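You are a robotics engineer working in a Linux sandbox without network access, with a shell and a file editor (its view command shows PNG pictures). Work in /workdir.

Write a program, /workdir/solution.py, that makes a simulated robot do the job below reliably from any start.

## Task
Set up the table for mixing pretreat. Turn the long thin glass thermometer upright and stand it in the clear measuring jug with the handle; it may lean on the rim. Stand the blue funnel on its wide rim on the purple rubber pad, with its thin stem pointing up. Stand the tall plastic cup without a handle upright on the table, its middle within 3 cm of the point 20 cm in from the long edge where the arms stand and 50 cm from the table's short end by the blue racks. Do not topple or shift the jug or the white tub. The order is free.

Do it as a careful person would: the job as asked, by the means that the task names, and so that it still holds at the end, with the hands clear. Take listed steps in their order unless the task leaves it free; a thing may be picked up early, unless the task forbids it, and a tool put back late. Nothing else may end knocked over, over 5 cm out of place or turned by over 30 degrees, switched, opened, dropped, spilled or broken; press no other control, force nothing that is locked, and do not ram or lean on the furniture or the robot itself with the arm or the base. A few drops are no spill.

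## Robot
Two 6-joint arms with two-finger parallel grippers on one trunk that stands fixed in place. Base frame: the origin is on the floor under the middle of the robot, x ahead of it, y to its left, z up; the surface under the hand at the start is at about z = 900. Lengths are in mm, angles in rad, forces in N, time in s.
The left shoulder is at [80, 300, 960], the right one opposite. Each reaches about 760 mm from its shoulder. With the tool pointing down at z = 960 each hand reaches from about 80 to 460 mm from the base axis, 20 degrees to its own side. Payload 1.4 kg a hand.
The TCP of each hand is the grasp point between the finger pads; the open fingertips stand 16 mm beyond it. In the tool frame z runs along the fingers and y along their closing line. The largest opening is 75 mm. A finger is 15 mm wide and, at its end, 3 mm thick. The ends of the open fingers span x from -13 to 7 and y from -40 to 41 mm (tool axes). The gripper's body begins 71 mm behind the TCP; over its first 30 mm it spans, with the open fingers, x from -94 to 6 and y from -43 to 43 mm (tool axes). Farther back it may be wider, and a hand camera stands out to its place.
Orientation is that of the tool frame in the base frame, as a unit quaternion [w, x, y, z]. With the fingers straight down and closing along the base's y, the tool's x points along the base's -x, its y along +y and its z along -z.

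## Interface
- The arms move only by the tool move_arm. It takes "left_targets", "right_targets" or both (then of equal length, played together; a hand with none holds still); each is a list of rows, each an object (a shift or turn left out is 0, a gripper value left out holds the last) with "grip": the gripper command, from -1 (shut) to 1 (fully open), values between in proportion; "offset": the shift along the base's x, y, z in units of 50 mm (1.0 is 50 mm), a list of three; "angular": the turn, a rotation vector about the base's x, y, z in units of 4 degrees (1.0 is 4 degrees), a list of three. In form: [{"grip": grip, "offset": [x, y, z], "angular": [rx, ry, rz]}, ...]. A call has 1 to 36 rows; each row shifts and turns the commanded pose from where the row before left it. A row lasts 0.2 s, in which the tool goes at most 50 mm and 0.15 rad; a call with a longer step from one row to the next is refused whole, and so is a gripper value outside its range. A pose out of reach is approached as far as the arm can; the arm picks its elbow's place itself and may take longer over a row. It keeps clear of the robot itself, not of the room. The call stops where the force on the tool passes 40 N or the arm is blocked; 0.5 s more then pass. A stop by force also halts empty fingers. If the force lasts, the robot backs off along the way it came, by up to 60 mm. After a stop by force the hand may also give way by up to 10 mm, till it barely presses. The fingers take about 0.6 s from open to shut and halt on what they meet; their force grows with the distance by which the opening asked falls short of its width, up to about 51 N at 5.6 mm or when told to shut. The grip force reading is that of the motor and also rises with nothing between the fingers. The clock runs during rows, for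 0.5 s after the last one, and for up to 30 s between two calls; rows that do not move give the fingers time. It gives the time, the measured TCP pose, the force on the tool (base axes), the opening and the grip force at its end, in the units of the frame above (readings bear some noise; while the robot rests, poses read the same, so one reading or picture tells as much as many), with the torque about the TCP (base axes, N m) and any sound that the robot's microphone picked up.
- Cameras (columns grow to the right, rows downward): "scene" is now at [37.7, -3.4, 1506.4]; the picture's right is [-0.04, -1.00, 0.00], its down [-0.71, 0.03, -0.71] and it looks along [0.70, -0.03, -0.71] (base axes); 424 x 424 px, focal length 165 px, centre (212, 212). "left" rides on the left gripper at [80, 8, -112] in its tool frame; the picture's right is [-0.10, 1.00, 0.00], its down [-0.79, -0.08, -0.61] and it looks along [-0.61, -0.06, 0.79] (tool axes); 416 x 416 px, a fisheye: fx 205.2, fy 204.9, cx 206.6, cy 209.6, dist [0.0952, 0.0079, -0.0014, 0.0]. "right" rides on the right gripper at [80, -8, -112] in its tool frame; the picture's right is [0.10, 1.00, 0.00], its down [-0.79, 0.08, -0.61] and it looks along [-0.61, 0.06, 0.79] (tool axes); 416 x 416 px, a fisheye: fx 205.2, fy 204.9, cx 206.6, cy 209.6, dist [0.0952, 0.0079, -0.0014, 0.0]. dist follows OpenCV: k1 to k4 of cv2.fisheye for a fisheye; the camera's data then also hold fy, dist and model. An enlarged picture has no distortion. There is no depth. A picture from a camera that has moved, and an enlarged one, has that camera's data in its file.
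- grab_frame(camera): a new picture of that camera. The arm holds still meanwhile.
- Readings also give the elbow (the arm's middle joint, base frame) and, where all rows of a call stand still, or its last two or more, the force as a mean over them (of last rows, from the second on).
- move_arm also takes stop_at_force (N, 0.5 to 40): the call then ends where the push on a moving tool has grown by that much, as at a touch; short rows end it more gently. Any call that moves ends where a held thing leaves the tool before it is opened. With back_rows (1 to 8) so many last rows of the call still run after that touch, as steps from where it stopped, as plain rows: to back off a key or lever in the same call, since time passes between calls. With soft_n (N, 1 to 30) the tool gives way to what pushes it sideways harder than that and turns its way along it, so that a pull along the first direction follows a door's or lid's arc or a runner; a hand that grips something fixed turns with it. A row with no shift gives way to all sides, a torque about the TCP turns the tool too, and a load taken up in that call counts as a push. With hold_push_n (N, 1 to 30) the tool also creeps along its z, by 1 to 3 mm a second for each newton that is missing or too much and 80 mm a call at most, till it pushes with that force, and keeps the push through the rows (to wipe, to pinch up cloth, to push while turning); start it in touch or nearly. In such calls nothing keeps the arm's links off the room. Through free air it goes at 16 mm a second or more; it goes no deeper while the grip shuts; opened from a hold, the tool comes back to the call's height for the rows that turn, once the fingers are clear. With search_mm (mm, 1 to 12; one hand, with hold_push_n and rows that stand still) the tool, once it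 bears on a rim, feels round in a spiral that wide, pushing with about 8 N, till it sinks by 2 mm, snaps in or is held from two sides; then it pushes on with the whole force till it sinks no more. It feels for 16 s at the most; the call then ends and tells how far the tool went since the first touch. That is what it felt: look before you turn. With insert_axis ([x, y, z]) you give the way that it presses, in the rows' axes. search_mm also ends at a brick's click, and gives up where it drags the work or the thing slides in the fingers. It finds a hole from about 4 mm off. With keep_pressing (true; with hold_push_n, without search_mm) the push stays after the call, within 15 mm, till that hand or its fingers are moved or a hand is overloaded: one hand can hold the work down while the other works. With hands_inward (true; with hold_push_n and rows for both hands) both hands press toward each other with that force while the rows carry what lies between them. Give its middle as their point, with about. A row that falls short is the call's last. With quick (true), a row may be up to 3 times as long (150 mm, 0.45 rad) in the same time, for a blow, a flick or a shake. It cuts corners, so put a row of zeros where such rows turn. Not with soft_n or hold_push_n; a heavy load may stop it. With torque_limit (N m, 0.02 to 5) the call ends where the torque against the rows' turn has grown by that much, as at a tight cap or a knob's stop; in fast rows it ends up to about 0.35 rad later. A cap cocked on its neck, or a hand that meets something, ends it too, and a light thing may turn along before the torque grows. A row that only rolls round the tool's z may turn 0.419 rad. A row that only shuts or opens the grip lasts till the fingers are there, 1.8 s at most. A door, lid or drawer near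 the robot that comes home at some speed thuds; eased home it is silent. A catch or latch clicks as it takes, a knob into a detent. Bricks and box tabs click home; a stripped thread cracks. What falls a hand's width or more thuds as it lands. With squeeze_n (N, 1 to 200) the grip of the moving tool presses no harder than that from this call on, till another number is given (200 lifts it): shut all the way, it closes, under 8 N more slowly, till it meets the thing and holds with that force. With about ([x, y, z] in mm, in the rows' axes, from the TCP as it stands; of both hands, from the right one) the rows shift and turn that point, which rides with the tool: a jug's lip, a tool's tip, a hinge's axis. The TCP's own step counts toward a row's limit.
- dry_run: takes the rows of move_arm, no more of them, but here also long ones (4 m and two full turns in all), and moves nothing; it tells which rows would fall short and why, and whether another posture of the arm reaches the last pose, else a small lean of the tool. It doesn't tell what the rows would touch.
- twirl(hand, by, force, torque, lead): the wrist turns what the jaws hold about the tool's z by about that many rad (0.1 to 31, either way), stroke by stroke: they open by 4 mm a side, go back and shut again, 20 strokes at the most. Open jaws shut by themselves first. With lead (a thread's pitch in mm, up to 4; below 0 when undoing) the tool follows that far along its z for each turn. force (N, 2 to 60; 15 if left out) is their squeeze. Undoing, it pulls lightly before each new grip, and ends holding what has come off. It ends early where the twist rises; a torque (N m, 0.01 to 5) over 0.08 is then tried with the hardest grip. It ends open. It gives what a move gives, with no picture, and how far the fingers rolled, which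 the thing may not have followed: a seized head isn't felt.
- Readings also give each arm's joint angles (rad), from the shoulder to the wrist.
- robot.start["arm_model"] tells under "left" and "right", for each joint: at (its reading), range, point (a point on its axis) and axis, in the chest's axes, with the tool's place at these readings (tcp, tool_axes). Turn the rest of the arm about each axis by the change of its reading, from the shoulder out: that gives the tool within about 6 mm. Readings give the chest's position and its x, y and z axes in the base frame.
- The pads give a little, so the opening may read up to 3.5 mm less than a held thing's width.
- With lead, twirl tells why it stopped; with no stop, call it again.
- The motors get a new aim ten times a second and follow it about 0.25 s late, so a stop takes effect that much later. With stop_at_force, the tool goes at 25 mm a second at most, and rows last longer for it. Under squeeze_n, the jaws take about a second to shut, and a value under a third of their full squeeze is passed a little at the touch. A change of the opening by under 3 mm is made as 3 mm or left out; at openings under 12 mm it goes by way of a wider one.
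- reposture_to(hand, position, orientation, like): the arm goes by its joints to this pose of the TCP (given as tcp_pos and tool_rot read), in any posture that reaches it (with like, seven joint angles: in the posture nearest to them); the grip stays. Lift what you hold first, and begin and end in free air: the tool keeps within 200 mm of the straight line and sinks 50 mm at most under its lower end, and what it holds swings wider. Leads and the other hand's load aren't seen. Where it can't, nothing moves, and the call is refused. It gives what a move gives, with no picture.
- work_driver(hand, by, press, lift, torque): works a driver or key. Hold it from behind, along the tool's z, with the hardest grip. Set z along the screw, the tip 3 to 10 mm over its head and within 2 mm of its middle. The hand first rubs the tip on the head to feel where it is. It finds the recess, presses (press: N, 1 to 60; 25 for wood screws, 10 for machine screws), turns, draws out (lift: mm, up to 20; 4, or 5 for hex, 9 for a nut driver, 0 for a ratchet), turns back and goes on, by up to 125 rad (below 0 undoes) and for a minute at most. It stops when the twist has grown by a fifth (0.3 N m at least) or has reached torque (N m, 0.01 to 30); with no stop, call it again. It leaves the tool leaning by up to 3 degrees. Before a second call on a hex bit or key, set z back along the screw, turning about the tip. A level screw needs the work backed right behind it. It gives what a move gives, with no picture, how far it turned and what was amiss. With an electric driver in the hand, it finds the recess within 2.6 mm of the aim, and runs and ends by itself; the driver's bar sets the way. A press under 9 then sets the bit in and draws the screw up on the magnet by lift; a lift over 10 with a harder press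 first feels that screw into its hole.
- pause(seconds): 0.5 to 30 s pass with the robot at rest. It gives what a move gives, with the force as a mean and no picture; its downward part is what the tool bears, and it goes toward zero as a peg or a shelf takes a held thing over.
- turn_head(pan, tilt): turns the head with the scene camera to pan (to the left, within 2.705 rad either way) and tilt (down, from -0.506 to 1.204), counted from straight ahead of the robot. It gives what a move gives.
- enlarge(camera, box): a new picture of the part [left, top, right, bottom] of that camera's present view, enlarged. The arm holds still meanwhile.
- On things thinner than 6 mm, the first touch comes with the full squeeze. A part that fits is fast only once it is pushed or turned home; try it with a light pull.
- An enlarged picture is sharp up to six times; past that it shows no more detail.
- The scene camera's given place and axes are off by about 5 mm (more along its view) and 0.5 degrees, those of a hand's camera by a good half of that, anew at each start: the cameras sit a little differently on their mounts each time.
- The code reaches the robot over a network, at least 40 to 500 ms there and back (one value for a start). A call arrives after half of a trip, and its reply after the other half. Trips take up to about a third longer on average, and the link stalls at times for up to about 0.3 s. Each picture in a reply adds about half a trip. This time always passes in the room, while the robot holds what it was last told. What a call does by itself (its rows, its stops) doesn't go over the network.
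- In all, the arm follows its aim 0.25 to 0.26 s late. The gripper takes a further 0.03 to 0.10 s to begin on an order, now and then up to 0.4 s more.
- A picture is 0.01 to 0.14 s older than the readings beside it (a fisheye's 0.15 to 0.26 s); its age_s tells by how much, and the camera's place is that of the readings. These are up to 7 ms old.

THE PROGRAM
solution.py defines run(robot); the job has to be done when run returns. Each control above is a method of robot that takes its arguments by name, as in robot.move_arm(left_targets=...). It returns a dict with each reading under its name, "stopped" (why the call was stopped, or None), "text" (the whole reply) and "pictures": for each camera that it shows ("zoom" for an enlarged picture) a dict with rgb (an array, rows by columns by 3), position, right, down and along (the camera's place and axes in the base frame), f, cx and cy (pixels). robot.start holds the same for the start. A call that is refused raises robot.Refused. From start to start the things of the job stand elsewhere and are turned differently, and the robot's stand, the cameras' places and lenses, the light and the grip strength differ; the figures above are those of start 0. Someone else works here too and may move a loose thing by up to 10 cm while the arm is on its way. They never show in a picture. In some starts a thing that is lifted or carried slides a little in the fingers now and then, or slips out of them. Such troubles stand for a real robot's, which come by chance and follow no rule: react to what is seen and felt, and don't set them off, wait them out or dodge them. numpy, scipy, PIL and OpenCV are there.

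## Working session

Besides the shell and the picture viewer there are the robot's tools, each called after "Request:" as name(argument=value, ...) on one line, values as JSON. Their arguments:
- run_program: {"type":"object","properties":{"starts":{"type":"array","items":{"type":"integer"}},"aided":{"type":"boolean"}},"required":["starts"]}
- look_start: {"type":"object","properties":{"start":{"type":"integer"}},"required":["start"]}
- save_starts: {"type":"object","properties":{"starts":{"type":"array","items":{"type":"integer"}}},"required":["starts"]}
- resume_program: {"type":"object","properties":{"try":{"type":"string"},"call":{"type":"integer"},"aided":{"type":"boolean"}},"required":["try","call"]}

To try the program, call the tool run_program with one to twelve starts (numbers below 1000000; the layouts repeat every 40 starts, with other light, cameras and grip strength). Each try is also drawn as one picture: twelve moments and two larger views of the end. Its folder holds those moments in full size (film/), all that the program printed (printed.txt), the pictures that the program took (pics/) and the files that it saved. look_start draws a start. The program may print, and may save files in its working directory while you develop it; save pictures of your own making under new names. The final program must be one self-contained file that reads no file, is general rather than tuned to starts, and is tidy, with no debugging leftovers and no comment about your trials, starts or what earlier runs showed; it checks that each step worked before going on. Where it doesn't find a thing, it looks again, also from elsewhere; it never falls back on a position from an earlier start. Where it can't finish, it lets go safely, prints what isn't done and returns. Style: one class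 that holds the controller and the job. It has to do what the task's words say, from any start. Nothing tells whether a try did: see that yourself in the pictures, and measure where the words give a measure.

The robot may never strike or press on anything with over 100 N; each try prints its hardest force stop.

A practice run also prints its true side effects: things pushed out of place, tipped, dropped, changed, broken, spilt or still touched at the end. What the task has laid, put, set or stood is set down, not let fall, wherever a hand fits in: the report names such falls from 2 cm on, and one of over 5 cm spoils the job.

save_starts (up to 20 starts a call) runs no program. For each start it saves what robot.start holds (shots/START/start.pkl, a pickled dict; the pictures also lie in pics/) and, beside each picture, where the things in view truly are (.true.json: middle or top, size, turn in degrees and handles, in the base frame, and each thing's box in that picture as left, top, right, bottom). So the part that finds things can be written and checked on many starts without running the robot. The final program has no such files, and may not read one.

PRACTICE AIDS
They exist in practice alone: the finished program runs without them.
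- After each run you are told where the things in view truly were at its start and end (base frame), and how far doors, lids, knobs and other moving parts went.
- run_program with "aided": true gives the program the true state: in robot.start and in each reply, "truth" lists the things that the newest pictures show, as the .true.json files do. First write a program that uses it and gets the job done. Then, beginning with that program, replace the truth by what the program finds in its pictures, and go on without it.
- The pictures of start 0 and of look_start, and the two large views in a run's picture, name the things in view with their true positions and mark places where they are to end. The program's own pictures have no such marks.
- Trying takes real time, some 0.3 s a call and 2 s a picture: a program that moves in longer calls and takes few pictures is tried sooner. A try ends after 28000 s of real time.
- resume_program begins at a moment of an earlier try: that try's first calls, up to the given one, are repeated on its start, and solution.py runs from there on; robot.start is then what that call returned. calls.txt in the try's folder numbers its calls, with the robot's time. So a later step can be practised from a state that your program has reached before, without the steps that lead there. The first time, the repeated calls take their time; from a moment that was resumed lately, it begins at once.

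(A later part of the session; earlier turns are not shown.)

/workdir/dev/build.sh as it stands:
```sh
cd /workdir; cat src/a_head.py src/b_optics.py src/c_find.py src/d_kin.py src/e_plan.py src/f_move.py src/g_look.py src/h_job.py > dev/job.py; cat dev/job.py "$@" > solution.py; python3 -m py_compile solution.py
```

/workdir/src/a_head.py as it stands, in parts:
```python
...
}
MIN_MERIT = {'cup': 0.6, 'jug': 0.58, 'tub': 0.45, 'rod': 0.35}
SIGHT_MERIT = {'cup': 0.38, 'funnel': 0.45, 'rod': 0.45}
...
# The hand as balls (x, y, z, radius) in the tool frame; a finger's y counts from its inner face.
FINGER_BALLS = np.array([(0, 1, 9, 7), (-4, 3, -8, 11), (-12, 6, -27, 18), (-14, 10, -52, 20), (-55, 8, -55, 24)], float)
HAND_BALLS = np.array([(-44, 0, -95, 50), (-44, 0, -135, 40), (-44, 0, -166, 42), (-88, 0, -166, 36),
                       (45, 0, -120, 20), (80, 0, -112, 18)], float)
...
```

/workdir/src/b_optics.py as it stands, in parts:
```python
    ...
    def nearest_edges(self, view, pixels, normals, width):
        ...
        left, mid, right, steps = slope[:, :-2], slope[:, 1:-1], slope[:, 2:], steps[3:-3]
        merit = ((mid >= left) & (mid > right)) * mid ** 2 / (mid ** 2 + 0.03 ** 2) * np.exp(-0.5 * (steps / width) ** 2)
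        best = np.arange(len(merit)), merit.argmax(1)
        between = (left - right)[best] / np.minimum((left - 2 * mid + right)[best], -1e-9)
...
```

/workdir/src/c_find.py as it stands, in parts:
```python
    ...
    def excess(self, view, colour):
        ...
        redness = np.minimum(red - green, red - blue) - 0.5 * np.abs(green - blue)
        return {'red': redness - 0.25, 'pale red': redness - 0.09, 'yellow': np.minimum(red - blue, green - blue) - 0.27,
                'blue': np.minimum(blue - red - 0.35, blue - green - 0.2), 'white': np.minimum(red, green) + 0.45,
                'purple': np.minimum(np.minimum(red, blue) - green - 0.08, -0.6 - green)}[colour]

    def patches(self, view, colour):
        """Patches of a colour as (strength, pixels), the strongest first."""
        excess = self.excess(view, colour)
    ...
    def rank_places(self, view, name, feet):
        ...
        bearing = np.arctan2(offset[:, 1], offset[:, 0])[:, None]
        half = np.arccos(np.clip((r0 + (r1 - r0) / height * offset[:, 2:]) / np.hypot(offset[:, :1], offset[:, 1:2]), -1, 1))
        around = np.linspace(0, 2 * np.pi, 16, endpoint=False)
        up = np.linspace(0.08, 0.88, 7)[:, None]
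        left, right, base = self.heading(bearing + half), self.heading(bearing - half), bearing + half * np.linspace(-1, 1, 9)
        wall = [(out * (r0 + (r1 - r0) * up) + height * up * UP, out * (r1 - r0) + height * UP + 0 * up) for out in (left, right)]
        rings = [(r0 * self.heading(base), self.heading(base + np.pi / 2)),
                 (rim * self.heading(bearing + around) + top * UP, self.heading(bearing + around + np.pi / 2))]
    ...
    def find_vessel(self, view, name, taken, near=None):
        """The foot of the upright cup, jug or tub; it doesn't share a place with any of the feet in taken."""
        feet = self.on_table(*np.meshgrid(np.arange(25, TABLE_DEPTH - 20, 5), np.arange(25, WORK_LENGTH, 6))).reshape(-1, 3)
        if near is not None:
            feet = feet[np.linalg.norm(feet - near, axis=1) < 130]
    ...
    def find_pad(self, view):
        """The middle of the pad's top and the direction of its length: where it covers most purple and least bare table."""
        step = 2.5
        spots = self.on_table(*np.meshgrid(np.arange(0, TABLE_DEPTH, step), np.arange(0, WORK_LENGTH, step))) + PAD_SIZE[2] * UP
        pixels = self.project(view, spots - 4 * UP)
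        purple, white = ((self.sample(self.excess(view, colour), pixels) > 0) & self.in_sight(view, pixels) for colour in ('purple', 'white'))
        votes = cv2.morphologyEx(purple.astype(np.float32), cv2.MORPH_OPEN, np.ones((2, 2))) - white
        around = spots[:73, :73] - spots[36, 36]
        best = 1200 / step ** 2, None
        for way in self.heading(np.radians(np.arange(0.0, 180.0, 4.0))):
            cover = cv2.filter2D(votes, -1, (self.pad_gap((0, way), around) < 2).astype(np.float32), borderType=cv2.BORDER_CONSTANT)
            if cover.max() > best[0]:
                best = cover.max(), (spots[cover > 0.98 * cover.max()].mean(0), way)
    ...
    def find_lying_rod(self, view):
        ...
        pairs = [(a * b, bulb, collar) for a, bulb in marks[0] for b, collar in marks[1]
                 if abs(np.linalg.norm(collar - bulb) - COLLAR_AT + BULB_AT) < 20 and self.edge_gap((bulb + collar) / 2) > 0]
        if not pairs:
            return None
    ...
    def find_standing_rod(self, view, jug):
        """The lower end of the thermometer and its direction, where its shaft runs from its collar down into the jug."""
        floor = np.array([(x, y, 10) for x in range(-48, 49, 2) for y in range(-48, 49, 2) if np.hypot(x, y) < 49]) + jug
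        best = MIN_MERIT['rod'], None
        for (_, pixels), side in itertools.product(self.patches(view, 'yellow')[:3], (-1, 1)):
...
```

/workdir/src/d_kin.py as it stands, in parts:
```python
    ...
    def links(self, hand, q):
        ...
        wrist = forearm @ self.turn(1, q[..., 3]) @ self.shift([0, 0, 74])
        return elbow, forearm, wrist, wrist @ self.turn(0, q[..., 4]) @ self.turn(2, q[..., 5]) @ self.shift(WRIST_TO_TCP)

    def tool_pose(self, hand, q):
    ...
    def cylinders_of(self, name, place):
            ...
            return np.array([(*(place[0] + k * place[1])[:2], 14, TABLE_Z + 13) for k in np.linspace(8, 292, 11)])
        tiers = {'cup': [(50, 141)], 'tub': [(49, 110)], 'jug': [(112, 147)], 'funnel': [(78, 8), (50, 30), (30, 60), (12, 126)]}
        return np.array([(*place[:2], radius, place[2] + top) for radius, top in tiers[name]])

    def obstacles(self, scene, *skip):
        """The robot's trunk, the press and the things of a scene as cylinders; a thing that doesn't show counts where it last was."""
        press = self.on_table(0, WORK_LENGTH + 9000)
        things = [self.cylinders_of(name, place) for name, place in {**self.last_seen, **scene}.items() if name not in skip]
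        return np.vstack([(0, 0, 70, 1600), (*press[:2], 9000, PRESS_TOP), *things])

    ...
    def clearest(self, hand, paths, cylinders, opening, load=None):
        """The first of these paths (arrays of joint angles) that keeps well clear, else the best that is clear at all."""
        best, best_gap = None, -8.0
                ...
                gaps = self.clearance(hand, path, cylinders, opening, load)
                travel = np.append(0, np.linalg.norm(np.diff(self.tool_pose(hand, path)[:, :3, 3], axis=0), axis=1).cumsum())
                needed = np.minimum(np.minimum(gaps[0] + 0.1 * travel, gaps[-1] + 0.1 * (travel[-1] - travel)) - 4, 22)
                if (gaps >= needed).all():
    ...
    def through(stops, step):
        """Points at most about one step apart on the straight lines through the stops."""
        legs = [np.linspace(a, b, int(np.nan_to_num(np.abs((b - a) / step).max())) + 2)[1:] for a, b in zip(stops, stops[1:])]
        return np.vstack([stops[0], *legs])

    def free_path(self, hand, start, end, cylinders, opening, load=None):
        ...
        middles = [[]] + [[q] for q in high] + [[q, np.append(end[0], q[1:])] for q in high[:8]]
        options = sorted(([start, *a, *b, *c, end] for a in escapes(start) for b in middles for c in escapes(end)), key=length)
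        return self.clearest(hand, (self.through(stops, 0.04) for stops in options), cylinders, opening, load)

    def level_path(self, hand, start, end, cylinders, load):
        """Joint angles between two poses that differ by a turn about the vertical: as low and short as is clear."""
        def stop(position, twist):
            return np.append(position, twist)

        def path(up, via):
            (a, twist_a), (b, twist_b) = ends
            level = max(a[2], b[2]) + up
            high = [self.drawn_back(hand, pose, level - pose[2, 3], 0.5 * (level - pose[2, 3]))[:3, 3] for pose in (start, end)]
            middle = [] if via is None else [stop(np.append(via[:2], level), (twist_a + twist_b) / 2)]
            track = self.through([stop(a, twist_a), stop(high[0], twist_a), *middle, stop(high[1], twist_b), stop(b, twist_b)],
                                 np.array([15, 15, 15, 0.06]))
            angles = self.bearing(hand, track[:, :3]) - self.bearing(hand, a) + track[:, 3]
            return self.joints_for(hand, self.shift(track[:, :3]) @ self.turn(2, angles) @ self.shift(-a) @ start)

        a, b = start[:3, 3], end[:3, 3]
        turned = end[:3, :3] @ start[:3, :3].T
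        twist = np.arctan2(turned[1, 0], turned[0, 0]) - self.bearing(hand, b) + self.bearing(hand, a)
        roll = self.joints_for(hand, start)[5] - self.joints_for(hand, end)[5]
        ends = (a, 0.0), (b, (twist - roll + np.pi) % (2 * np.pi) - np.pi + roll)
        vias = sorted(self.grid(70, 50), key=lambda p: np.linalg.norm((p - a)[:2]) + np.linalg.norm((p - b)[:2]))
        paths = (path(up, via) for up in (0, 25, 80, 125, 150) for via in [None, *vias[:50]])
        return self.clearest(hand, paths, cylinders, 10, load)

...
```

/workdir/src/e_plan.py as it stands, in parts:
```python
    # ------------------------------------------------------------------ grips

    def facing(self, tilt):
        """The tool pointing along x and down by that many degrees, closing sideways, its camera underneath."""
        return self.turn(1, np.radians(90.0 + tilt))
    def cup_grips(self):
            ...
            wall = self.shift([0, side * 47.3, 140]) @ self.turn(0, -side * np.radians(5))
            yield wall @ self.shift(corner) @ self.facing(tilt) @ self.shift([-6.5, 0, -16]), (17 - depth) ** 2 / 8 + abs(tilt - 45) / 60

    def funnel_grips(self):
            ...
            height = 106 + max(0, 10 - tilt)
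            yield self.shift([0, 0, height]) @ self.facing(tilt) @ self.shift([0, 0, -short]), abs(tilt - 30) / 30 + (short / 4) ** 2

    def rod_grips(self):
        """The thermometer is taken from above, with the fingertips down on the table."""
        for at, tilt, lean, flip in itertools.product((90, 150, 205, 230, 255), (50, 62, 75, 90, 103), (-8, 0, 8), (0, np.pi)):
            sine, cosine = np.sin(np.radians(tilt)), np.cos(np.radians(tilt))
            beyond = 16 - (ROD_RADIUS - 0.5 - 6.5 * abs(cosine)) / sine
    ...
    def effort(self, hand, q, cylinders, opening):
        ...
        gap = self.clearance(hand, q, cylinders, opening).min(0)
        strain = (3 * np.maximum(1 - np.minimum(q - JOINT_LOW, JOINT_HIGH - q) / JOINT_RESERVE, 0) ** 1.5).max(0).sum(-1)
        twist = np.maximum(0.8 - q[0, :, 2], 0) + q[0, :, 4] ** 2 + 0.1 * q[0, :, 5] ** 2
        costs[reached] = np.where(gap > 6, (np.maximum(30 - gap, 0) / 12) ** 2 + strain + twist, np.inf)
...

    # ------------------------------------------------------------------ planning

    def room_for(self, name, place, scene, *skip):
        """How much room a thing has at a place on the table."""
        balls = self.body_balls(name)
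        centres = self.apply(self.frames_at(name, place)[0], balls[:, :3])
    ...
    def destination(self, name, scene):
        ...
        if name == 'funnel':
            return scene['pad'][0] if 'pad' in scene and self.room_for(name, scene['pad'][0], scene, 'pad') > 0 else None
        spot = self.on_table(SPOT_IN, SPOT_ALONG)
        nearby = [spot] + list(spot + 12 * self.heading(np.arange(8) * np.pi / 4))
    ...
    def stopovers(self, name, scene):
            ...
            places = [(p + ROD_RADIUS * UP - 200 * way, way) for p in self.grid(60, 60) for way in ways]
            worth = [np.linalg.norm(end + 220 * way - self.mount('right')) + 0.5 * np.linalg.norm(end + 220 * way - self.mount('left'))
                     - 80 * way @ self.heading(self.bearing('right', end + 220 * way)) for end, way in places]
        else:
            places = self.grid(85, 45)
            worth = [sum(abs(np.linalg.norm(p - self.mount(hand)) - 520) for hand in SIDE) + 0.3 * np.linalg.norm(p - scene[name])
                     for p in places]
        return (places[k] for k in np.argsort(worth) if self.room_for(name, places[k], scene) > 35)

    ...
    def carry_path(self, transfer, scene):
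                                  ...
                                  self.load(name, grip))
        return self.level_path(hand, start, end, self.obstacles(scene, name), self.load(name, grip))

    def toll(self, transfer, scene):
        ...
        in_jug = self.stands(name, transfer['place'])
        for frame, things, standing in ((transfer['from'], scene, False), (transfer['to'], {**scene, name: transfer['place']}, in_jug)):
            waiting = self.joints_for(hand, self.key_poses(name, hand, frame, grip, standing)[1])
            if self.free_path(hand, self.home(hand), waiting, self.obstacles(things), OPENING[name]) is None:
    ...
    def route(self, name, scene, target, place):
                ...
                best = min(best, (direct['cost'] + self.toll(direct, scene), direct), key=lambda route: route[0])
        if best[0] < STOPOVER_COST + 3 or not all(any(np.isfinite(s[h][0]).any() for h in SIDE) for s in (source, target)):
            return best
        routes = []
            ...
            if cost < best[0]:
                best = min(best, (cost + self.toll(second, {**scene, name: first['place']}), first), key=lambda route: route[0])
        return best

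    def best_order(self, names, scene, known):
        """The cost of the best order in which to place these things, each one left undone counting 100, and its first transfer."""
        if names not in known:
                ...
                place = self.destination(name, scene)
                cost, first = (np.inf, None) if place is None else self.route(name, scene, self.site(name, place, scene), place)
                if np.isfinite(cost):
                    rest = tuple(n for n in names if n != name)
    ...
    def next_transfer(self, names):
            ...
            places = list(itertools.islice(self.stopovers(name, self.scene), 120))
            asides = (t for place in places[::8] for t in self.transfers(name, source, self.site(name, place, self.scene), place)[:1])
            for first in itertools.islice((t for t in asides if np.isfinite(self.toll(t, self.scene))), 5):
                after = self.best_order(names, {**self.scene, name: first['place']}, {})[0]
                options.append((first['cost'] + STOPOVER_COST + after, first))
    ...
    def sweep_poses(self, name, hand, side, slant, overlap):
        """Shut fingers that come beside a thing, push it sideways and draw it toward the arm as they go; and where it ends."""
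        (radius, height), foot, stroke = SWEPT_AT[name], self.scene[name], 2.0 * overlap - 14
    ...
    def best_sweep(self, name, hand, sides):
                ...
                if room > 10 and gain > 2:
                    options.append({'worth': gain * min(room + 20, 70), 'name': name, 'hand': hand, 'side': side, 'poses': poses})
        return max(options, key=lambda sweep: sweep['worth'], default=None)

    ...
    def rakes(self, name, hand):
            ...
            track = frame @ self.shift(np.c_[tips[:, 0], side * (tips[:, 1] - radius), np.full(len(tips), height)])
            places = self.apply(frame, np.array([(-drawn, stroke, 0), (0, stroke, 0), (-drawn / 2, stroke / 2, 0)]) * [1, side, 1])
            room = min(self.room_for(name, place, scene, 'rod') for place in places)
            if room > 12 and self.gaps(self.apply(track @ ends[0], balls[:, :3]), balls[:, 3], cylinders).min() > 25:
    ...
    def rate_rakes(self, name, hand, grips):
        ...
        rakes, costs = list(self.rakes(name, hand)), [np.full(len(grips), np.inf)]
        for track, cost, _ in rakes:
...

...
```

```bash
cd /workdir; cp -r src src_bak_033; python3 - <<'E'
import sys,re; sys.path.insert(0,'dev')
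from sub import *
A,B,C,D='src/a_head.py','src/b_optics.py','src/c_find.py','src/d_kin.py'
sub(A,"FINGER_BALLS = np.array([(0, 1, 9, 7), (-4, 3, -8, 11), (-12, 6, -27, 18), (-14, 10, -52, 20), (-55, 8, -55, 24)], float)",
"FINGER_BALLS = np.array([(0, 1, 9, 7), (-4, 3, -8, 11), (-12, 6, -27, 18), (-14, 10, -52, 20),\n                         (-55, 8, -55, 24)], float)")
sub(B,"""        merit = ((mid >= left) & (mid > right)) * mid ** 2 / (mid ** 2 + 0.03 ** 2) * np.exp(-0.5 * (steps / width) ** 2)
""","""        peaks = (mid >= left) & (mid > right)
        merit = peaks * mid ** 2 / (mid ** 2 + 0.03 ** 2) * np.exp(-0.5 * (steps / width) ** 2)
""")
sub(C,"""        return {'red': redness - 0.25, 'pale red': redness - 0.09, 'yellow': np.minimum(red - blue, green - blue) - 0.27,
                'blue': np.minimum(blue - red - 0.35, blue - green - 0.2), 'white': np.minimum(red, green) + 0.45,
""","""        return {'red': redness - 0.25,
                'pale red': redness - 0.09,
                'yellow': np.minimum(red - blue, green - blue) - 0.27,
                'blue': np.minimum(blue - red - 0.35, blue - green - 0.2),
                'white': np.minimum(red, green) + 0.45,
""")
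sub(C,"""        half = np.arccos(np.clip((r0 + (r1 - r0) / height * offset[:, 2:]) / np.hypot(offset[:, :1], offset[:, 1:2]), -1, 1))
""","""        radius_at_eye = r0 + (r1 - r0) / height * offset[:, 2:]
        half = np.arccos(np.clip(radius_at_eye / np.hypot(offset[:, :1], offset[:, 1:2]), -1, 1))
""")
sub(C,"""        left, right, base = self.heading(bearing + half), self.heading(bearing - half), bearing + half * np.linspace(-1, 1, 9)
        wall = [(out * (r0 + (r1 - r0) * up) + height * up * UP, out * (r1 - r0) + height * UP + 0 * up) for out in (left, right)]
""","""        base = bearing + half * np.linspace(-1, 1, 9)
        wall = [(out * (r0 + (r1 - r0) * up) + height * up * UP, out * (r1 - r0) + height * UP + 0 * up)
                for out in (self.heading(bearing + half), self.heading(bearing - half))]
""")
sub(C,"""        feet = self.on_table(*np.meshgrid(np.arange(25, TABLE_DEPTH - 20, 5), np.arange(25, WORK_LENGTH, 6))).reshape(-1, 3)
""","""        xs, ys = np.meshgrid(np.arange(25, TABLE_DEPTH - 20, 5), np.arange(25, WORK_LENGTH, 6))
        feet = self.on_table(xs.ravel(), ys.ravel())
""")
sub(C,'''"""The middle of the pad's top and the direction of its length: where it covers most purple and least bare table."""''',
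'''"""The middle of the pad's top and the way of its length: where it covers most purple and least bare table."""''')
sub(C,"""        spots = self.on_table(*np.meshgrid(np.arange(0, TABLE_DEPTH, step), np.arange(0, WORK_LENGTH, step))) + PAD_SIZE[2] * UP
""","""        xs, ys = np.meshgrid(np.arange(0, TABLE_DEPTH, step), np.arange(0, WORK_LENGTH, step))
        spots = self.on_table(xs, ys) + PAD_SIZE[2] * UP
""")
sub(C,"""        purple, white = ((self.sample(self.excess(view, colour), pixels) > 0) & self.in_sight(view, pixels) for colour in ('purple', 'white'))
""","""        purple, white = ((self.sample(self.excess(view, colour), pixels) > 0) & self.in_sight(view, pixels)
                         for colour in ('purple', 'white'))
""")
sub(C,"""            cover = cv2.filter2D(votes, -1, (self.pad_gap((0, way), around) < 2).astype(np.float32), borderType=cv2.BORDER_CONSTANT)
""","""            shape = (self.pad_gap((0, way), around) < 2).astype(np.float32)
            cover = cv2.filter2D(votes, -1, shape, borderType=cv2.BORDER_CONSTANT)
""")
sub(C,"""COLLAR_AT + BULB_AT) < 20 and self.edge_gap((bulb + collar) / 2) > 0]""","""COLLAR_AT + BULB_AT) < 20
                 and self.edge_gap((bulb + collar) / 2) > 0]""")
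sub(C,'''"""The lower end of the thermometer and its direction, where its shaft runs from its collar down into the jug."""''',
'''"""The lower end of the thermometer and its direction, where its shaft runs from its collar into the jug."""''')
sub(C,"""        floor = np.array([(x, y, 10) for x in range(-48, 49, 2) for y in range(-48, 49, 2) if np.hypot(x, y) < 49]) + jug
""","""        floor = jug + [(x, y, 10) for x in range(-48, 49, 2) for y in range(-48, 49, 2) if np.hypot(x, y) < 49]
""")
sub(D,"""        return elbow, forearm, wrist, wrist @ self.turn(0, q[..., 4]) @ self.turn(2, q[..., 5]) @ self.shift(WRIST_TO_TCP)
""","""        tool = wrist @ self.turn(0, q[..., 4]) @ self.turn(2, q[..., 5]) @ self.shift(WRIST_TO_TCP)
        return elbow, forearm, wrist, tool
""")
sub(D,"""        tiers = {'cup': [(50, 141)], 'tub': [(49, 110)], 'jug': [(112, 147)], 'funnel': [(78, 8), (50, 30), (30, 60), (12, 126)]}
        return np.array([(*place[:2], radius, place[2] + top) for radius, top in tiers[name]])
""","""        return np.array([(*place[:2], radius, place[2] + top) for radius, top in ENVELOPE[name]])
""")
sub(A,"""MIN_MERIT =""","""# The room that they take up, with handle or tab, as cylinders (radius, top).
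ENVELOPE = {'cup': [(50, 141)], 'tub': [(49, 110)], 'jug': [(112, 147)],
            'funnel': [(78, 8), (50, 30), (30, 60), (12, 126)]}
# How well an outline has to show to the scene camera, and to a hand's camera.
MIN_MERIT =""")
sub(D,'''"""The robot's trunk, the press and the things of a scene as cylinders; a thing that doesn't show counts where it last was."""''',
'''"""The trunk, the press and a scene's things as cylinders; what doesn't show counts where it last was."""''')
sub(D,"""        things = [self.cylinders_of(name, place) for name, place in {**self.last_seen, **scene}.items() if name not in skip]
""","""        places = {**self.last_seen, **scene}
        things = [self.cylinders_of(name, place) for name, place in places.items() if name not in skip]
""")
sub(D,'''"""The first of these paths (arrays of joint angles) that keeps well clear, else the best that is clear at all."""''',
'''"""The first of these paths (arrays of joint angles) that keeps well clear, else the best clear one, or None."""''')
sub(D,"""                travel = np.append(0, np.linalg.norm(np.diff(self.tool_pose(hand, path)[:, :3, 3], axis=0), axis=1).cumsum())
""","""                moves = np.diff(self.tool_pose(hand, path)[:, :3, 3], axis=0)
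                travel = np.append(0, np.linalg.norm(moves, axis=1).cumsum())
""")
sub(D,"""        legs = [np.linspace(a, b, int(np.nan_to_num(np.abs((b - a) / step).max())) + 2)[1:] for a, b in zip(stops, stops[1:])]
""","""        legs = [np.linspace(a, b, int(np.nan_to_num(np.abs((b - a) / step).max())) + 2)[1:]
                for a, b in zip(stops, stops[1:])]
""")
sub(D,"""        options = sorted(([start, *a, *b, *c, end] for a in escapes(start) for b in middles for c in escapes(end)), key=length)
""","""        options = [[start, *a, *b, *c, end] for a, b, c in itertools.product(escapes(start), middles, escapes(end))]
        options.sort(key=length)
""")
method(D,'level_path','''
    def level_path(self, hand, start, end, cylinders, load):
        """Joint angles between two poses that differ by a turn about the vertical: as low and short as is clear."""
        a, b = start[:3, 3], end[:3, 3]
        turned = end[:3, :3] @ start[:3, :3].T
        twist = np.arctan2(turned[1, 0], turned[0, 0]) - self.bearing(hand, b) + self.bearing(hand, a)
        roll = self.joints_for(hand, start)[5] - self.joints_for(hand, end)[5]
        twist = (twist - roll + np.pi) % (2 * np.pi) - np.pi + roll

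        def path(up, via):
            level = max(a[2], b[2]) + up
            over_a, over_b = (self.drawn_back(hand, pose, level - pose[2, 3], 0.5 * (level - pose[2, 3]))[:3, 3]
                              for pose in (start, end))
            middle = [] if via is None else [(*via[:2], level, twist / 2)]
            stops = np.array([(*a, 0), (*over_a, 0), *middle, (*over_b, twist), (*b, twist)])
            track = self.through(stops, np.array([15, 15, 15, 0.06]))
            angles = self.bearing(hand, track[:, :3]) - self.bearing(hand, a) + track[:, 3]
            return self.joints_for(hand, self.shift(track[:, :3]) @ self.turn(2, angles) @ self.shift(-a) @ start)

        vias = sorted(self.grid(70, 50), key=lambda p: np.linalg.norm((p - a)[:2]) + np.linalg.norm((p - b)[:2]))
        paths = (path(up, via) for up in (0, 25, 80, 125, 150) for via in [None, *vias[:50]])
        return self.clearest(hand, paths, cylinders, 10, load)
''')
P='src/e_plan.py'
sub(P,"""            yield wall @ self.shift(corner) @ self.facing(tilt) @ self.shift([-6.5, 0, -16]), (17 - depth) ** 2 / 8 + abs(tilt - 45) / 60
""","""            pose = wall @ self.shift(corner) @ self.facing(tilt) @ self.shift([-6.5, 0, -16])
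            yield pose, (17 - depth) ** 2 / 8 + abs(tilt - 45) / 60
""")
sub(P,"""            yield self.shift([0, 0, height]) @ self.facing(tilt) @ self.shift([0, 0, -short]), abs(tilt - 30) / 30 + (short / 4) ** 2
""","""            pose = self.shift([0, 0, height]) @ self.facing(tilt) @ self.shift([0, 0, -short])
            yield pose, abs(tilt - 30) / 30 + (short / 4) ** 2
""")
sub(P,"""        for at, tilt, lean, flip in itertools.product((90, 150, 205, 230, 255), (50, 62, 75, 90, 103), (-8, 0, 8), (0, np.pi)):
""","""        choices = (90, 150, 205, 230, 255), (50, 62, 75, 90, 103), (-8, 0, 8), (0, np.pi)
        for at, tilt, lean, flip in itertools.product(*choices):
""")
sub(P,"""    # ------------------------------------------------------------------ grips

""","""    # ------------------------------------------------------------------ grips
    # A grip is the tool's pose in the thing's own frame; each comes with a cost that is low for a sure one.

""")
sub(P,"""        strain = (3 * np.maximum(1 - np.minimum(q - JOINT_LOW, JOINT_HIGH - q) / JOINT_RESERVE, 0) ** 1.5).max(0).sum(-1)
""","""        reserve = np.minimum(q - JOINT_LOW, JOINT_HIGH - q) / JOINT_RESERVE
        strain = (3 * np.maximum(1 - reserve, 0) ** 1.5).max(0).sum(-1)
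""")
sub(P,"""            return scene['pad'][0] if 'pad' in scene and self.room_for(name, scene['pad'][0], scene, 'pad') > 0 else None
""","""            free = 'pad' in scene and self.room_for(name, scene['pad'][0], scene, 'pad') > 0
            return scene['pad'][0] if free else None
""")
sub(P,"""            worth = [np.linalg.norm(end + 220 * way - self.mount('right')) + 0.5 * np.linalg.norm(end + 220 * way - self.mount('left'))
                     - 80 * way @ self.heading(self.bearing('right', end + 220 * way)) for end, way in places]
""","""            costs = [np.linalg.norm(held - self.mount('right')) + 0.5 * np.linalg.norm(held - self.mount('left'))
                     - 80 * way @ self.heading(self.bearing('right', held))
                     for held, way in ((end + 220 * way, way) for end, way in places)]
""")
sub(P,"""            worth = [sum(abs(np.linalg.norm(p - self.mount(hand)) - 520) for hand in SIDE) + 0.3 * np.linalg.norm(p - scene[name])
                     for p in places]
        return (places[k] for k in np.argsort(worth)""","""            costs = [sum(abs(np.linalg.norm(p - self.mount(hand)) - 520) for hand in SIDE)
                     + 0.3 * np.linalg.norm(p - scene[name]) for p in places]
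        return (places[k] for k in np.argsort(costs)""")
sub(P,"""        for frame, things, standing in ((transfer['from'], scene, False), (transfer['to'], {**scene, name: transfer['place']}, in_jug)):
""","""        after = {**scene, name: transfer['place']}
        for frame, things, standing in ((transfer['from'], scene, False), (transfer['to'], after, in_jug)):
""")
sub(P,"""        if best[0] < STOPOVER_COST + 3 or not all(any(np.isfinite(s[h][0]).any() for h in SIDE) for s in (source, target)):
""","""        ends_reached = all(any(np.isfinite(site[hand][0]).any() for hand in SIDE) for site in (source, target))
        if best[0] < STOPOVER_COST + 3 or not ends_reached:
""")
sub(P,"""                best = min(best, (cost + self.toll(second, {**scene, name: first['place']}), first), key=lambda route: route[0])
""","""                cost += self.toll(second, {**scene, name: first['place']})
            if cost < best[0]:
                best = cost, first
""")
sub(P,'''"""The cost of the best order in which to place these things, each one left undone counting 100, and its first transfer."""''',
'''"""The cost of the best order in which to place these things (100 for each left out), and its first transfer."""''')
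sub(P,"""                cost, first = (np.inf, None) if place is None else self.route(name, scene, self.site(name, place, scene), place)
""","""                if place is None:
                    continue
                cost, first = self.route(name, scene, self.site(name, place, scene), place)
""")
sub(P,"""            asides = (t for place in places[::8] for t in self.transfers(name, source, self.site(name, place, self.scene), place)[:1])
""","""            asides = (t for place in places[::8]
                      for t in self.transfers(name, source, self.site(name, place, self.scene), place)[:1])
""")
sub(P,'''"""Shut fingers that come beside a thing, push it sideways and draw it toward the arm as they go; and where it ends."""''',
'''"""Poses of shut fingers that come beside a thing and push it sideways and nearer; and where it ends."""''')
sub(P,"""                    options.append({'worth': gain * min(room + 20, 70), 'name': name, 'hand': hand, 'side': side, 'poses': poses})
""","""                    worth = gain * min(room + 20, 70)
                    options.append({'worth': worth, 'name': name, 'hand': hand, 'side': side, 'poses': poses})
""")
sub(P,"""            places = self.apply(frame, np.array([(-drawn, stroke, 0), (0, stroke, 0), (-drawn / 2, stroke / 2, 0)]) * [1, side, 1])
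""","""            passed = np.array([(-drawn, stroke, 0), (0, stroke, 0), (-drawn / 2, stroke / 2, 0)])
            places = self.apply(frame, passed * [1, side, 1])
""")
sub(P,"""        for track, cost, _ in rakes:
            costs.append(cost + self.effort(hand, self.joints_for(hand, track[:, None] @ grips), self.obstacles(self.scene, 'rod'), 10))
""","""        cylinders = self.obstacles(self.scene, 'rod')
        for track, cost, _ in rakes:
            costs.append(cost + self.effort(hand, self.joints_for(hand, track[:, None] @ grips), cylinders, 10))
""")
sub(P,'''"""A transfer in which the thermometer rakes one of these things nearer, or goes where it can be taken for that; or None."""''',
'''"""A transfer in which the thermometer rakes one of these things nearer, or is laid ready for that; or None."""''')
sub(P,"""    # ------------------------------------------------------------------ planning

""","""    # ------------------------------------------------------------------ planning
    # A transfer names a thing, a hand, a grip, the thing's frames 'from' and 'to', and its new place.
    # A place is a foot on the table; for the thermometer and the pad it is a point and a direction.

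""")
F='src/f_move.py'
sub(F,"""        at = np.interp(marks[-1] * (times - 0.33 * np.sin(2 * np.pi * times) / (2 * np.pi)), marks, np.arange(len(poses)))
""","""        progress = times - 0.33 * np.sin(2 * np.pi * times) / (2 * np.pi)
        at = np.interp(marks[-1] * progress, marks, np.arange(len(poses)))
""")
G='src/g_look.py'
sub(G,"""        return self.as_view(self.robot.enlarge(camera='scene', box=[left, top, left + size, top + size])['pictures']['zoom'])
""","""        reply = self.robot.enlarge(camera='scene', box=[left, top, left + size, top + size])
        return self.as_view(reply['pictures']['zoom'])
""")
sub(G,"""        return self.displaced(self.enlarged((pixels.min(0) + pixels.max(0)) / 2, np.ptp(pixels, axis=0).max() + 16), self.head_error)
""","""        view = self.enlarged((pixels.min(0) + pixels.max(0)) / 2, np.ptp(pixels, axis=0).max() + 16)
        return self.displaced(view, self.head_error)
""")
sub(G,"""        parts.append(np.array([(x, y, z) for x, z in ((8, -58), (-20, -160), (40, -160)) for y in np.linspace(-62, 62, 5)]))
        return self.masked(view, *(self.apply(self.read_pose(hand), part) for part in parts))
""","""        body = np.array([(x, y, z) for x, z in ((8, -58), (-20, -160), (40, -160)) for y in np.linspace(-62, 62, 5)])
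        return self.masked(view, *(self.apply(self.read_pose(hand), part) for part in (*parts, body)))
""")
sub(G,'''"""Fits a model from those few of many starts whose outlines the picture supports best, seeking edges that far."""''',
'''"""Fits a model from the few guesses whose outlines the picture supports best, seeking edges that far."""''')
sub(G,"""            return [self.moved(back @ self.shift(x[..., 6:] @ np.eye(2, 3)), *outline(held))] + [self.moved(back, *edge) for edge in edges]
""","""            thing = self.moved(back @ self.shift(x[..., 6:] @ np.eye(2, 3)), *outline(held))
            return [thing] + [self.moved(back, *edge) for edge in edges]
""")
sub(G,'''"""From the hand camera's view of the cup or funnel: the play of the joints and the thing's foot, or None."""''','''"""From the hand camera's view of the cup or funnel: the play of the joints and its foot, or None."""''')
sub(G,'''"""From the hand camera's view of bulb, collar and shaft: the play of the joints and the thermometer's place, or None."""''',
'''"""From the hand camera's view of the thermometer: the play of the joints and its place, or None."""''')
sub(G,"""        def shaft(u):
""","""        def marks(x):
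            return self.apply(placed(x), end + np.outer([BULB_AT, COLLAR_AT], way))

        def shaft(u):
""")
sub(G,"""        by_marks, leeway, seen = self.fit_marks(view, lambda x: self.apply(placed(x), end + np.outer([BULB_AT, COLLAR_AT], way)),
                                                np.append([doubt] * 6, [4, 4, 0.7]), 30)
""","""        by_marks, leeway, seen = self.fit_marks(view, marks, np.append([doubt] * 6, [4, 4, 0.7]), 30)
""")
sub(G,"""        x = by_marks + u @ leeway * (merit > SIGHT_MERIT['rod'])
        return (self.strayed(hand, x[:6]), (end + np.append(x[6:8], 0), way)) if seen or merit > SIGHT_MERIT['rod'] else None
""","""        shaft_shows = merit > SIGHT_MERIT['rod']
        x = by_marks + u @ leeway * shaft_shows
        return (self.strayed(hand, x[:6]), (end + np.append(x[6:8], 0), way)) if seen or shaft_shows else None
""")
sub(G,"""            starts = np.array(list(itertools.product((-8, -4, 0, 4, 8), (-3, 0, 3), np.arange(-24, 7, 3), swing * np.linspace(-2.5, 2.5, 11),
                                                     (-0.06, 0, 0.06))), float)
""","""            starts = np.array(list(itertools.product((-8, -4, 0, 4, 8), (-3, 0, 3), np.arange(-24, 7, 3),
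                                                     swing * np.linspace(-2.5, 2.5, 11), (-0.06, 0, 0.06))), float)
""")
sub(G,"""        balls = [centre + radius * corners for centre, radius in zip(self.apply(tool, HAND_BALLS[:, :3]), HAND_BALLS[:, 3])]
""","""        centres = self.apply(tool, HAND_BALLS[:, :3])
        balls = [centre + radius * corners for centre, radius in zip(centres, HAND_BALLS[:, 3])]
""")
sub(G,"""        view = self.close_up(np.vstack([marks(np.zeros(5)) + margin for margin in np.vstack([np.eye(3), -np.eye(3)]) * 45]))
""","""        margins = 45 * np.vstack([np.eye(3), -np.eye(3)])
        view = self.close_up(np.vstack([marks(np.zeros(5)) + margin for margin in margins]))
""")
sub(G,"""        self.follow(hand, self.free_path(hand, self.true_joints(hand), lookout, self.obstacles(self.scene), self.width(hand)), 0.9)
""","""        self.follow(hand, self.empty_path(hand, lookout), 0.9)
""")
sub(G,"""        x, merits = self.best_fit(view, outlines, starts, lambda x, _: [(view, *part) for part in parts(x)], spread, prior, 6)
""","""        x, merits = self.best_fit(view, outlines, starts, lambda x, _: [(view, *part) for part in parts(x)],
                                  spread, prior, 6)
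""")
sub(G,"""            place = self.find_standing_rod(view or self.close_up(np.vstack([ring, ring + ROD_LENGTH * UP])), self.scene['jug'])
""","""            view = view or self.close_up(np.vstack([ring, ring + ROD_LENGTH * UP]))
            place = self.find_standing_rod(view, self.scene['jug'])
""")
sub(G,'''"""Adds to a scene that lacks something what the scene camera shows; pad, jug and tub may stay hidden once they are known."""''',
'''"""Adds to the scene what the scene camera shows; pad, jug and tub may stay hidden once they were seen."""''')
sub(G,"""            self.scene.update({name: place for name, place in self.last_seen.items() if name not in (*TASKS, *self.scene)})
""","""            for name in self.last_seen.keys() - TASKS.keys():
                self.scene.setdefault(name, self.last_seen[name])
""")
sub(G,'''"""Looks at the whole table; for what doesn't show, it looks more closely, then with the hands' cameras, then again."""''',
'''"""Looks at the whole table; for what doesn't show, more closely, then with the hands' cameras, then again."""''')
H='src/h_job.py'
sub(H,"""        return all(self.reachable(hand, pose) for pose in self.key_poses(name, hand, transfer[end], transfer['grip'], in_jug))
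""","""        poses = self.key_poses(name, hand, transfer[end], transfer['grip'], in_jug)
        return all(self.reachable(hand, pose) for pose in poses)
""")
sub(H,"""        options = self.transfers(name, self.site(name, self.scene[name], self.scene), self.site(name, place, self.scene), place)
        options = [option for option in options if option['hand'] == hand]
""","""        source, target = self.site(name, self.scene[name], self.scene), self.site(name, place, self.scene)
        options = [option for option in self.transfers(name, source, target, place) if option['hand'] == hand]
""")
sub(H,'''"""Takes the empty hand to short of a pose, where its camera sees the thing and would clear it even if it was moved."""''',
'''"""Takes the empty hand to short of a pose, where it sees the thing and clears it even if that was moved."""''')
sub(H,"""            cylinders = np.vstack([self.obstacles(self.scene), self.cylinders_of(name, self.scene[name]) + [0, 0, margin, 0]])
""","""            widened = self.cylinders_of(name, self.scene[name]) + [0, 0, margin, 0]
            cylinders = np.vstack([self.obstacles(self.scene), widened])
""")
sub(H,"""                self.come_near(name, hand, self.approach(name, hand, transfer['from'] @ transfer['grip']), OPENING[name])
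""","""                waiting = self.approach(name, hand, transfer['from'] @ transfer['grip'])
                self.come_near(name, hand, waiting, OPENING[name])
""")
sub(H,'''"""Lowers the tool over a pose till the fingertips, or what they hold, bear lightly on something; whether they do."""''',
'''"""Lowers the tool over a pose till the fingertips or their load bear lightly on something; whether they do."""''')
sub(H,"""            (cost,), (transfer['to'],) = self.rate(name, hand, frames, transfer['grip'][None], self.obstacles(self.scene, name), in_jug)
""","""            cylinders = self.obstacles(self.scene, name)
            (cost,), (transfer['to'],) = self.rate(name, hand, frames, transfer['grip'][None], cylinders, in_jug)
""")
sub(H,"""        transfer['seen grip'], marks = self.sight_held_rod(hand, self.shift([height, 0, 0]) @ transfer['seen grip'], True)
""","""        felt_grip = self.shift([height, 0, 0]) @ transfer['seen grip']
        transfer['seen grip'], marks = self.sight_held_rod(hand, felt_grip, True)
""")
sub(H,"""        hand = transfer['hand']
        for place in itertools.chain([self.scene['rod']], self.stopovers('rod', self.scene)):
            (cost,), (frame,) = self.rate('rod', hand, self.frames_at('rod', place), transfer['grip'][None], self.obstacles(self.scene, 'rod'))
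            if np.isfinite(cost) and self.room_for('rod', place, self.scene) > 0 and self.swing_rod(transfer, self.lifted('rod', hand, frame)):
""","""        hand, cylinders = transfer['hand'], self.obstacles(self.scene, 'rod')
        for place in itertools.chain([self.scene['rod']], self.stopovers('rod', self.scene)):
            (cost,), (frame,) = self.rate('rod', hand, self.frames_at('rod', place), transfer['grip'][None], cylinders)
            fits = np.isfinite(cost) and self.room_for('rod', place, self.scene) > 0
            if fits and self.swing_rod(transfer, self.lifted('rod', hand, frame)):
""")
sub(H,"""        path = self.free_path(hand, self.true_joints(hand), self.home(hand), self.obstacles(self.scene), self.width(hand))
        if path is None:
            q = self.true_joints(hand)
            back = self.joints_for(hand, self.drawn_back(hand, self.true_pose(hand), 50, 50))
            path = self.through([q, q if np.isnan(back[0]) else back, np.append(q[0], HOME[1:]), self.home(hand)], 0.04)
        self.follow(hand, path, 0.9)
        self.fix_aim(hand)
""","""@@""")
s=open(H).read(); i=s.index('    def go_home'); j=s.index('@@')+3; s=s[:i]+s[j:]; open(H,'w').write(s)
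sub(F,"""    def wake(self):
""",'''    def empty_path(self, hand, end):
        """Joint angles that take the empty hand from where it is to that posture, or None."""
        return self.free_path(hand, self.true_joints(hand), end, self.obstacles(self.scene), self.width(hand))

    def go_home(self, hand):
        """Takes the empty hand up and out of the way."""
        path = self.empty_path(hand, self.home(hand))
        if path is None:
            q = self.true_joints(hand)
            back = self.joints_for(hand, self.drawn_back(hand, self.true_pose(hand), 50, 50))
            path = self.through([q, q if np.isnan(back[0]) else back, np.append(q[0], HOME[1:]), self.home(hand)], 0.04)
        self.follow(hand, path, 0.9)
        self.fix_aim(hand)

    def wake(self):
''')
sub(H,"""        if transfer.get('held') and (name == 'cup' or self.width(hand) > 3):
            steps = [lambda: self.put_back(transfer)]
        else:
            steps = []
        steps += [lambda: self.let_go(transfer) if transfer.get('near') else None, lambda: self.go_home(hand)]
        for step in steps:
            try:
                step()
            except self.mishaps as trouble:
                print(f'While backing out: {trouble}')
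""","""        if transfer.get('held') and (name == 'cup' or self.width(hand) > 3):
            self.back_out(self.put_back, transfer)
        if transfer.get('near'):
            self.back_out(self.let_go, transfer)
        self.back_out(self.go_home, hand)

    def back_out(self, step, subject):
        try:
            step(subject)
        except self.mishaps as trouble:
            print(f'While backing out: {trouble}')
""")
# 'starts' of a fit are guesses
s=open(G).read(); s=s.replace('def guesses(','def strewn(').replace('self.guesses(','self.strewn('); s=re.sub(r'\bstarts\b','guesses',s)
s=s.replace("""            guesses = np.array(list(itertools.product((-8, -4, 0, 4, 8), (-3, 0, 3), np.arange(-24, 7, 3),
                                                     swing""","""            guesses = np.array(list(itertools.product((-8, -4, 0, 4, 8), (-3, 0, 3), np.arange(-24, 7, 3),
                                                      swing""")
open(G,'w').write(s)
E
sh dev/build.sh; awk 'length>120{print NR": "$0}' solution.py; grep -n -B3 -A3 "def recover" solution.py; grep -n "start\b\|starts\|trial\|earlier" solution.py | grep "#\|\"\"\"" ; wc -l solution.py; cat dev/pl.sh
```

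```text
1651-            self.follow(hand, self.through([self.true_joints(hand), *transfer['way back']], 0.04), 0.6)
1652-        self.set_down(transfer, transfer['from'])
1653-
1654:    def recover(self, transfer):
1655-        """After trouble: sets down what is still held, frees the fingers and takes the hand home."""
1656-        name, hand = transfer['name'], transfer['hand']
1657-        if transfer.get('held') and (name == 'cup' or self.width(hand) > 3):
92:        self.scene, self.last_seen = {}, {}                         # the things' places, now and at earlier looks
644:        """Joint angles from start to end, by way of higher poses where the direct way isn't clear."""
1036:        """Leads the commanded pose through these poses, with a soft start and end, at that share of the top speed."""
1747 solution.py
export OMP_NUM_THREADS=1 OPENBLAS_NUM_THREADS=1; (python3 dev/t13.py $(seq 0 2 39) > /tmp/a.txt 2>&1 &  python3 dev/t13.py $(seq 1 2 39) > /tmp/b.txt 2>&1; wait); cat /tmp/a.txt /tmp/b.txt | sort -n
```

```bash
cd /workdir; sh dev/build.sh dev/trace.py
```

```text
(no output)
```

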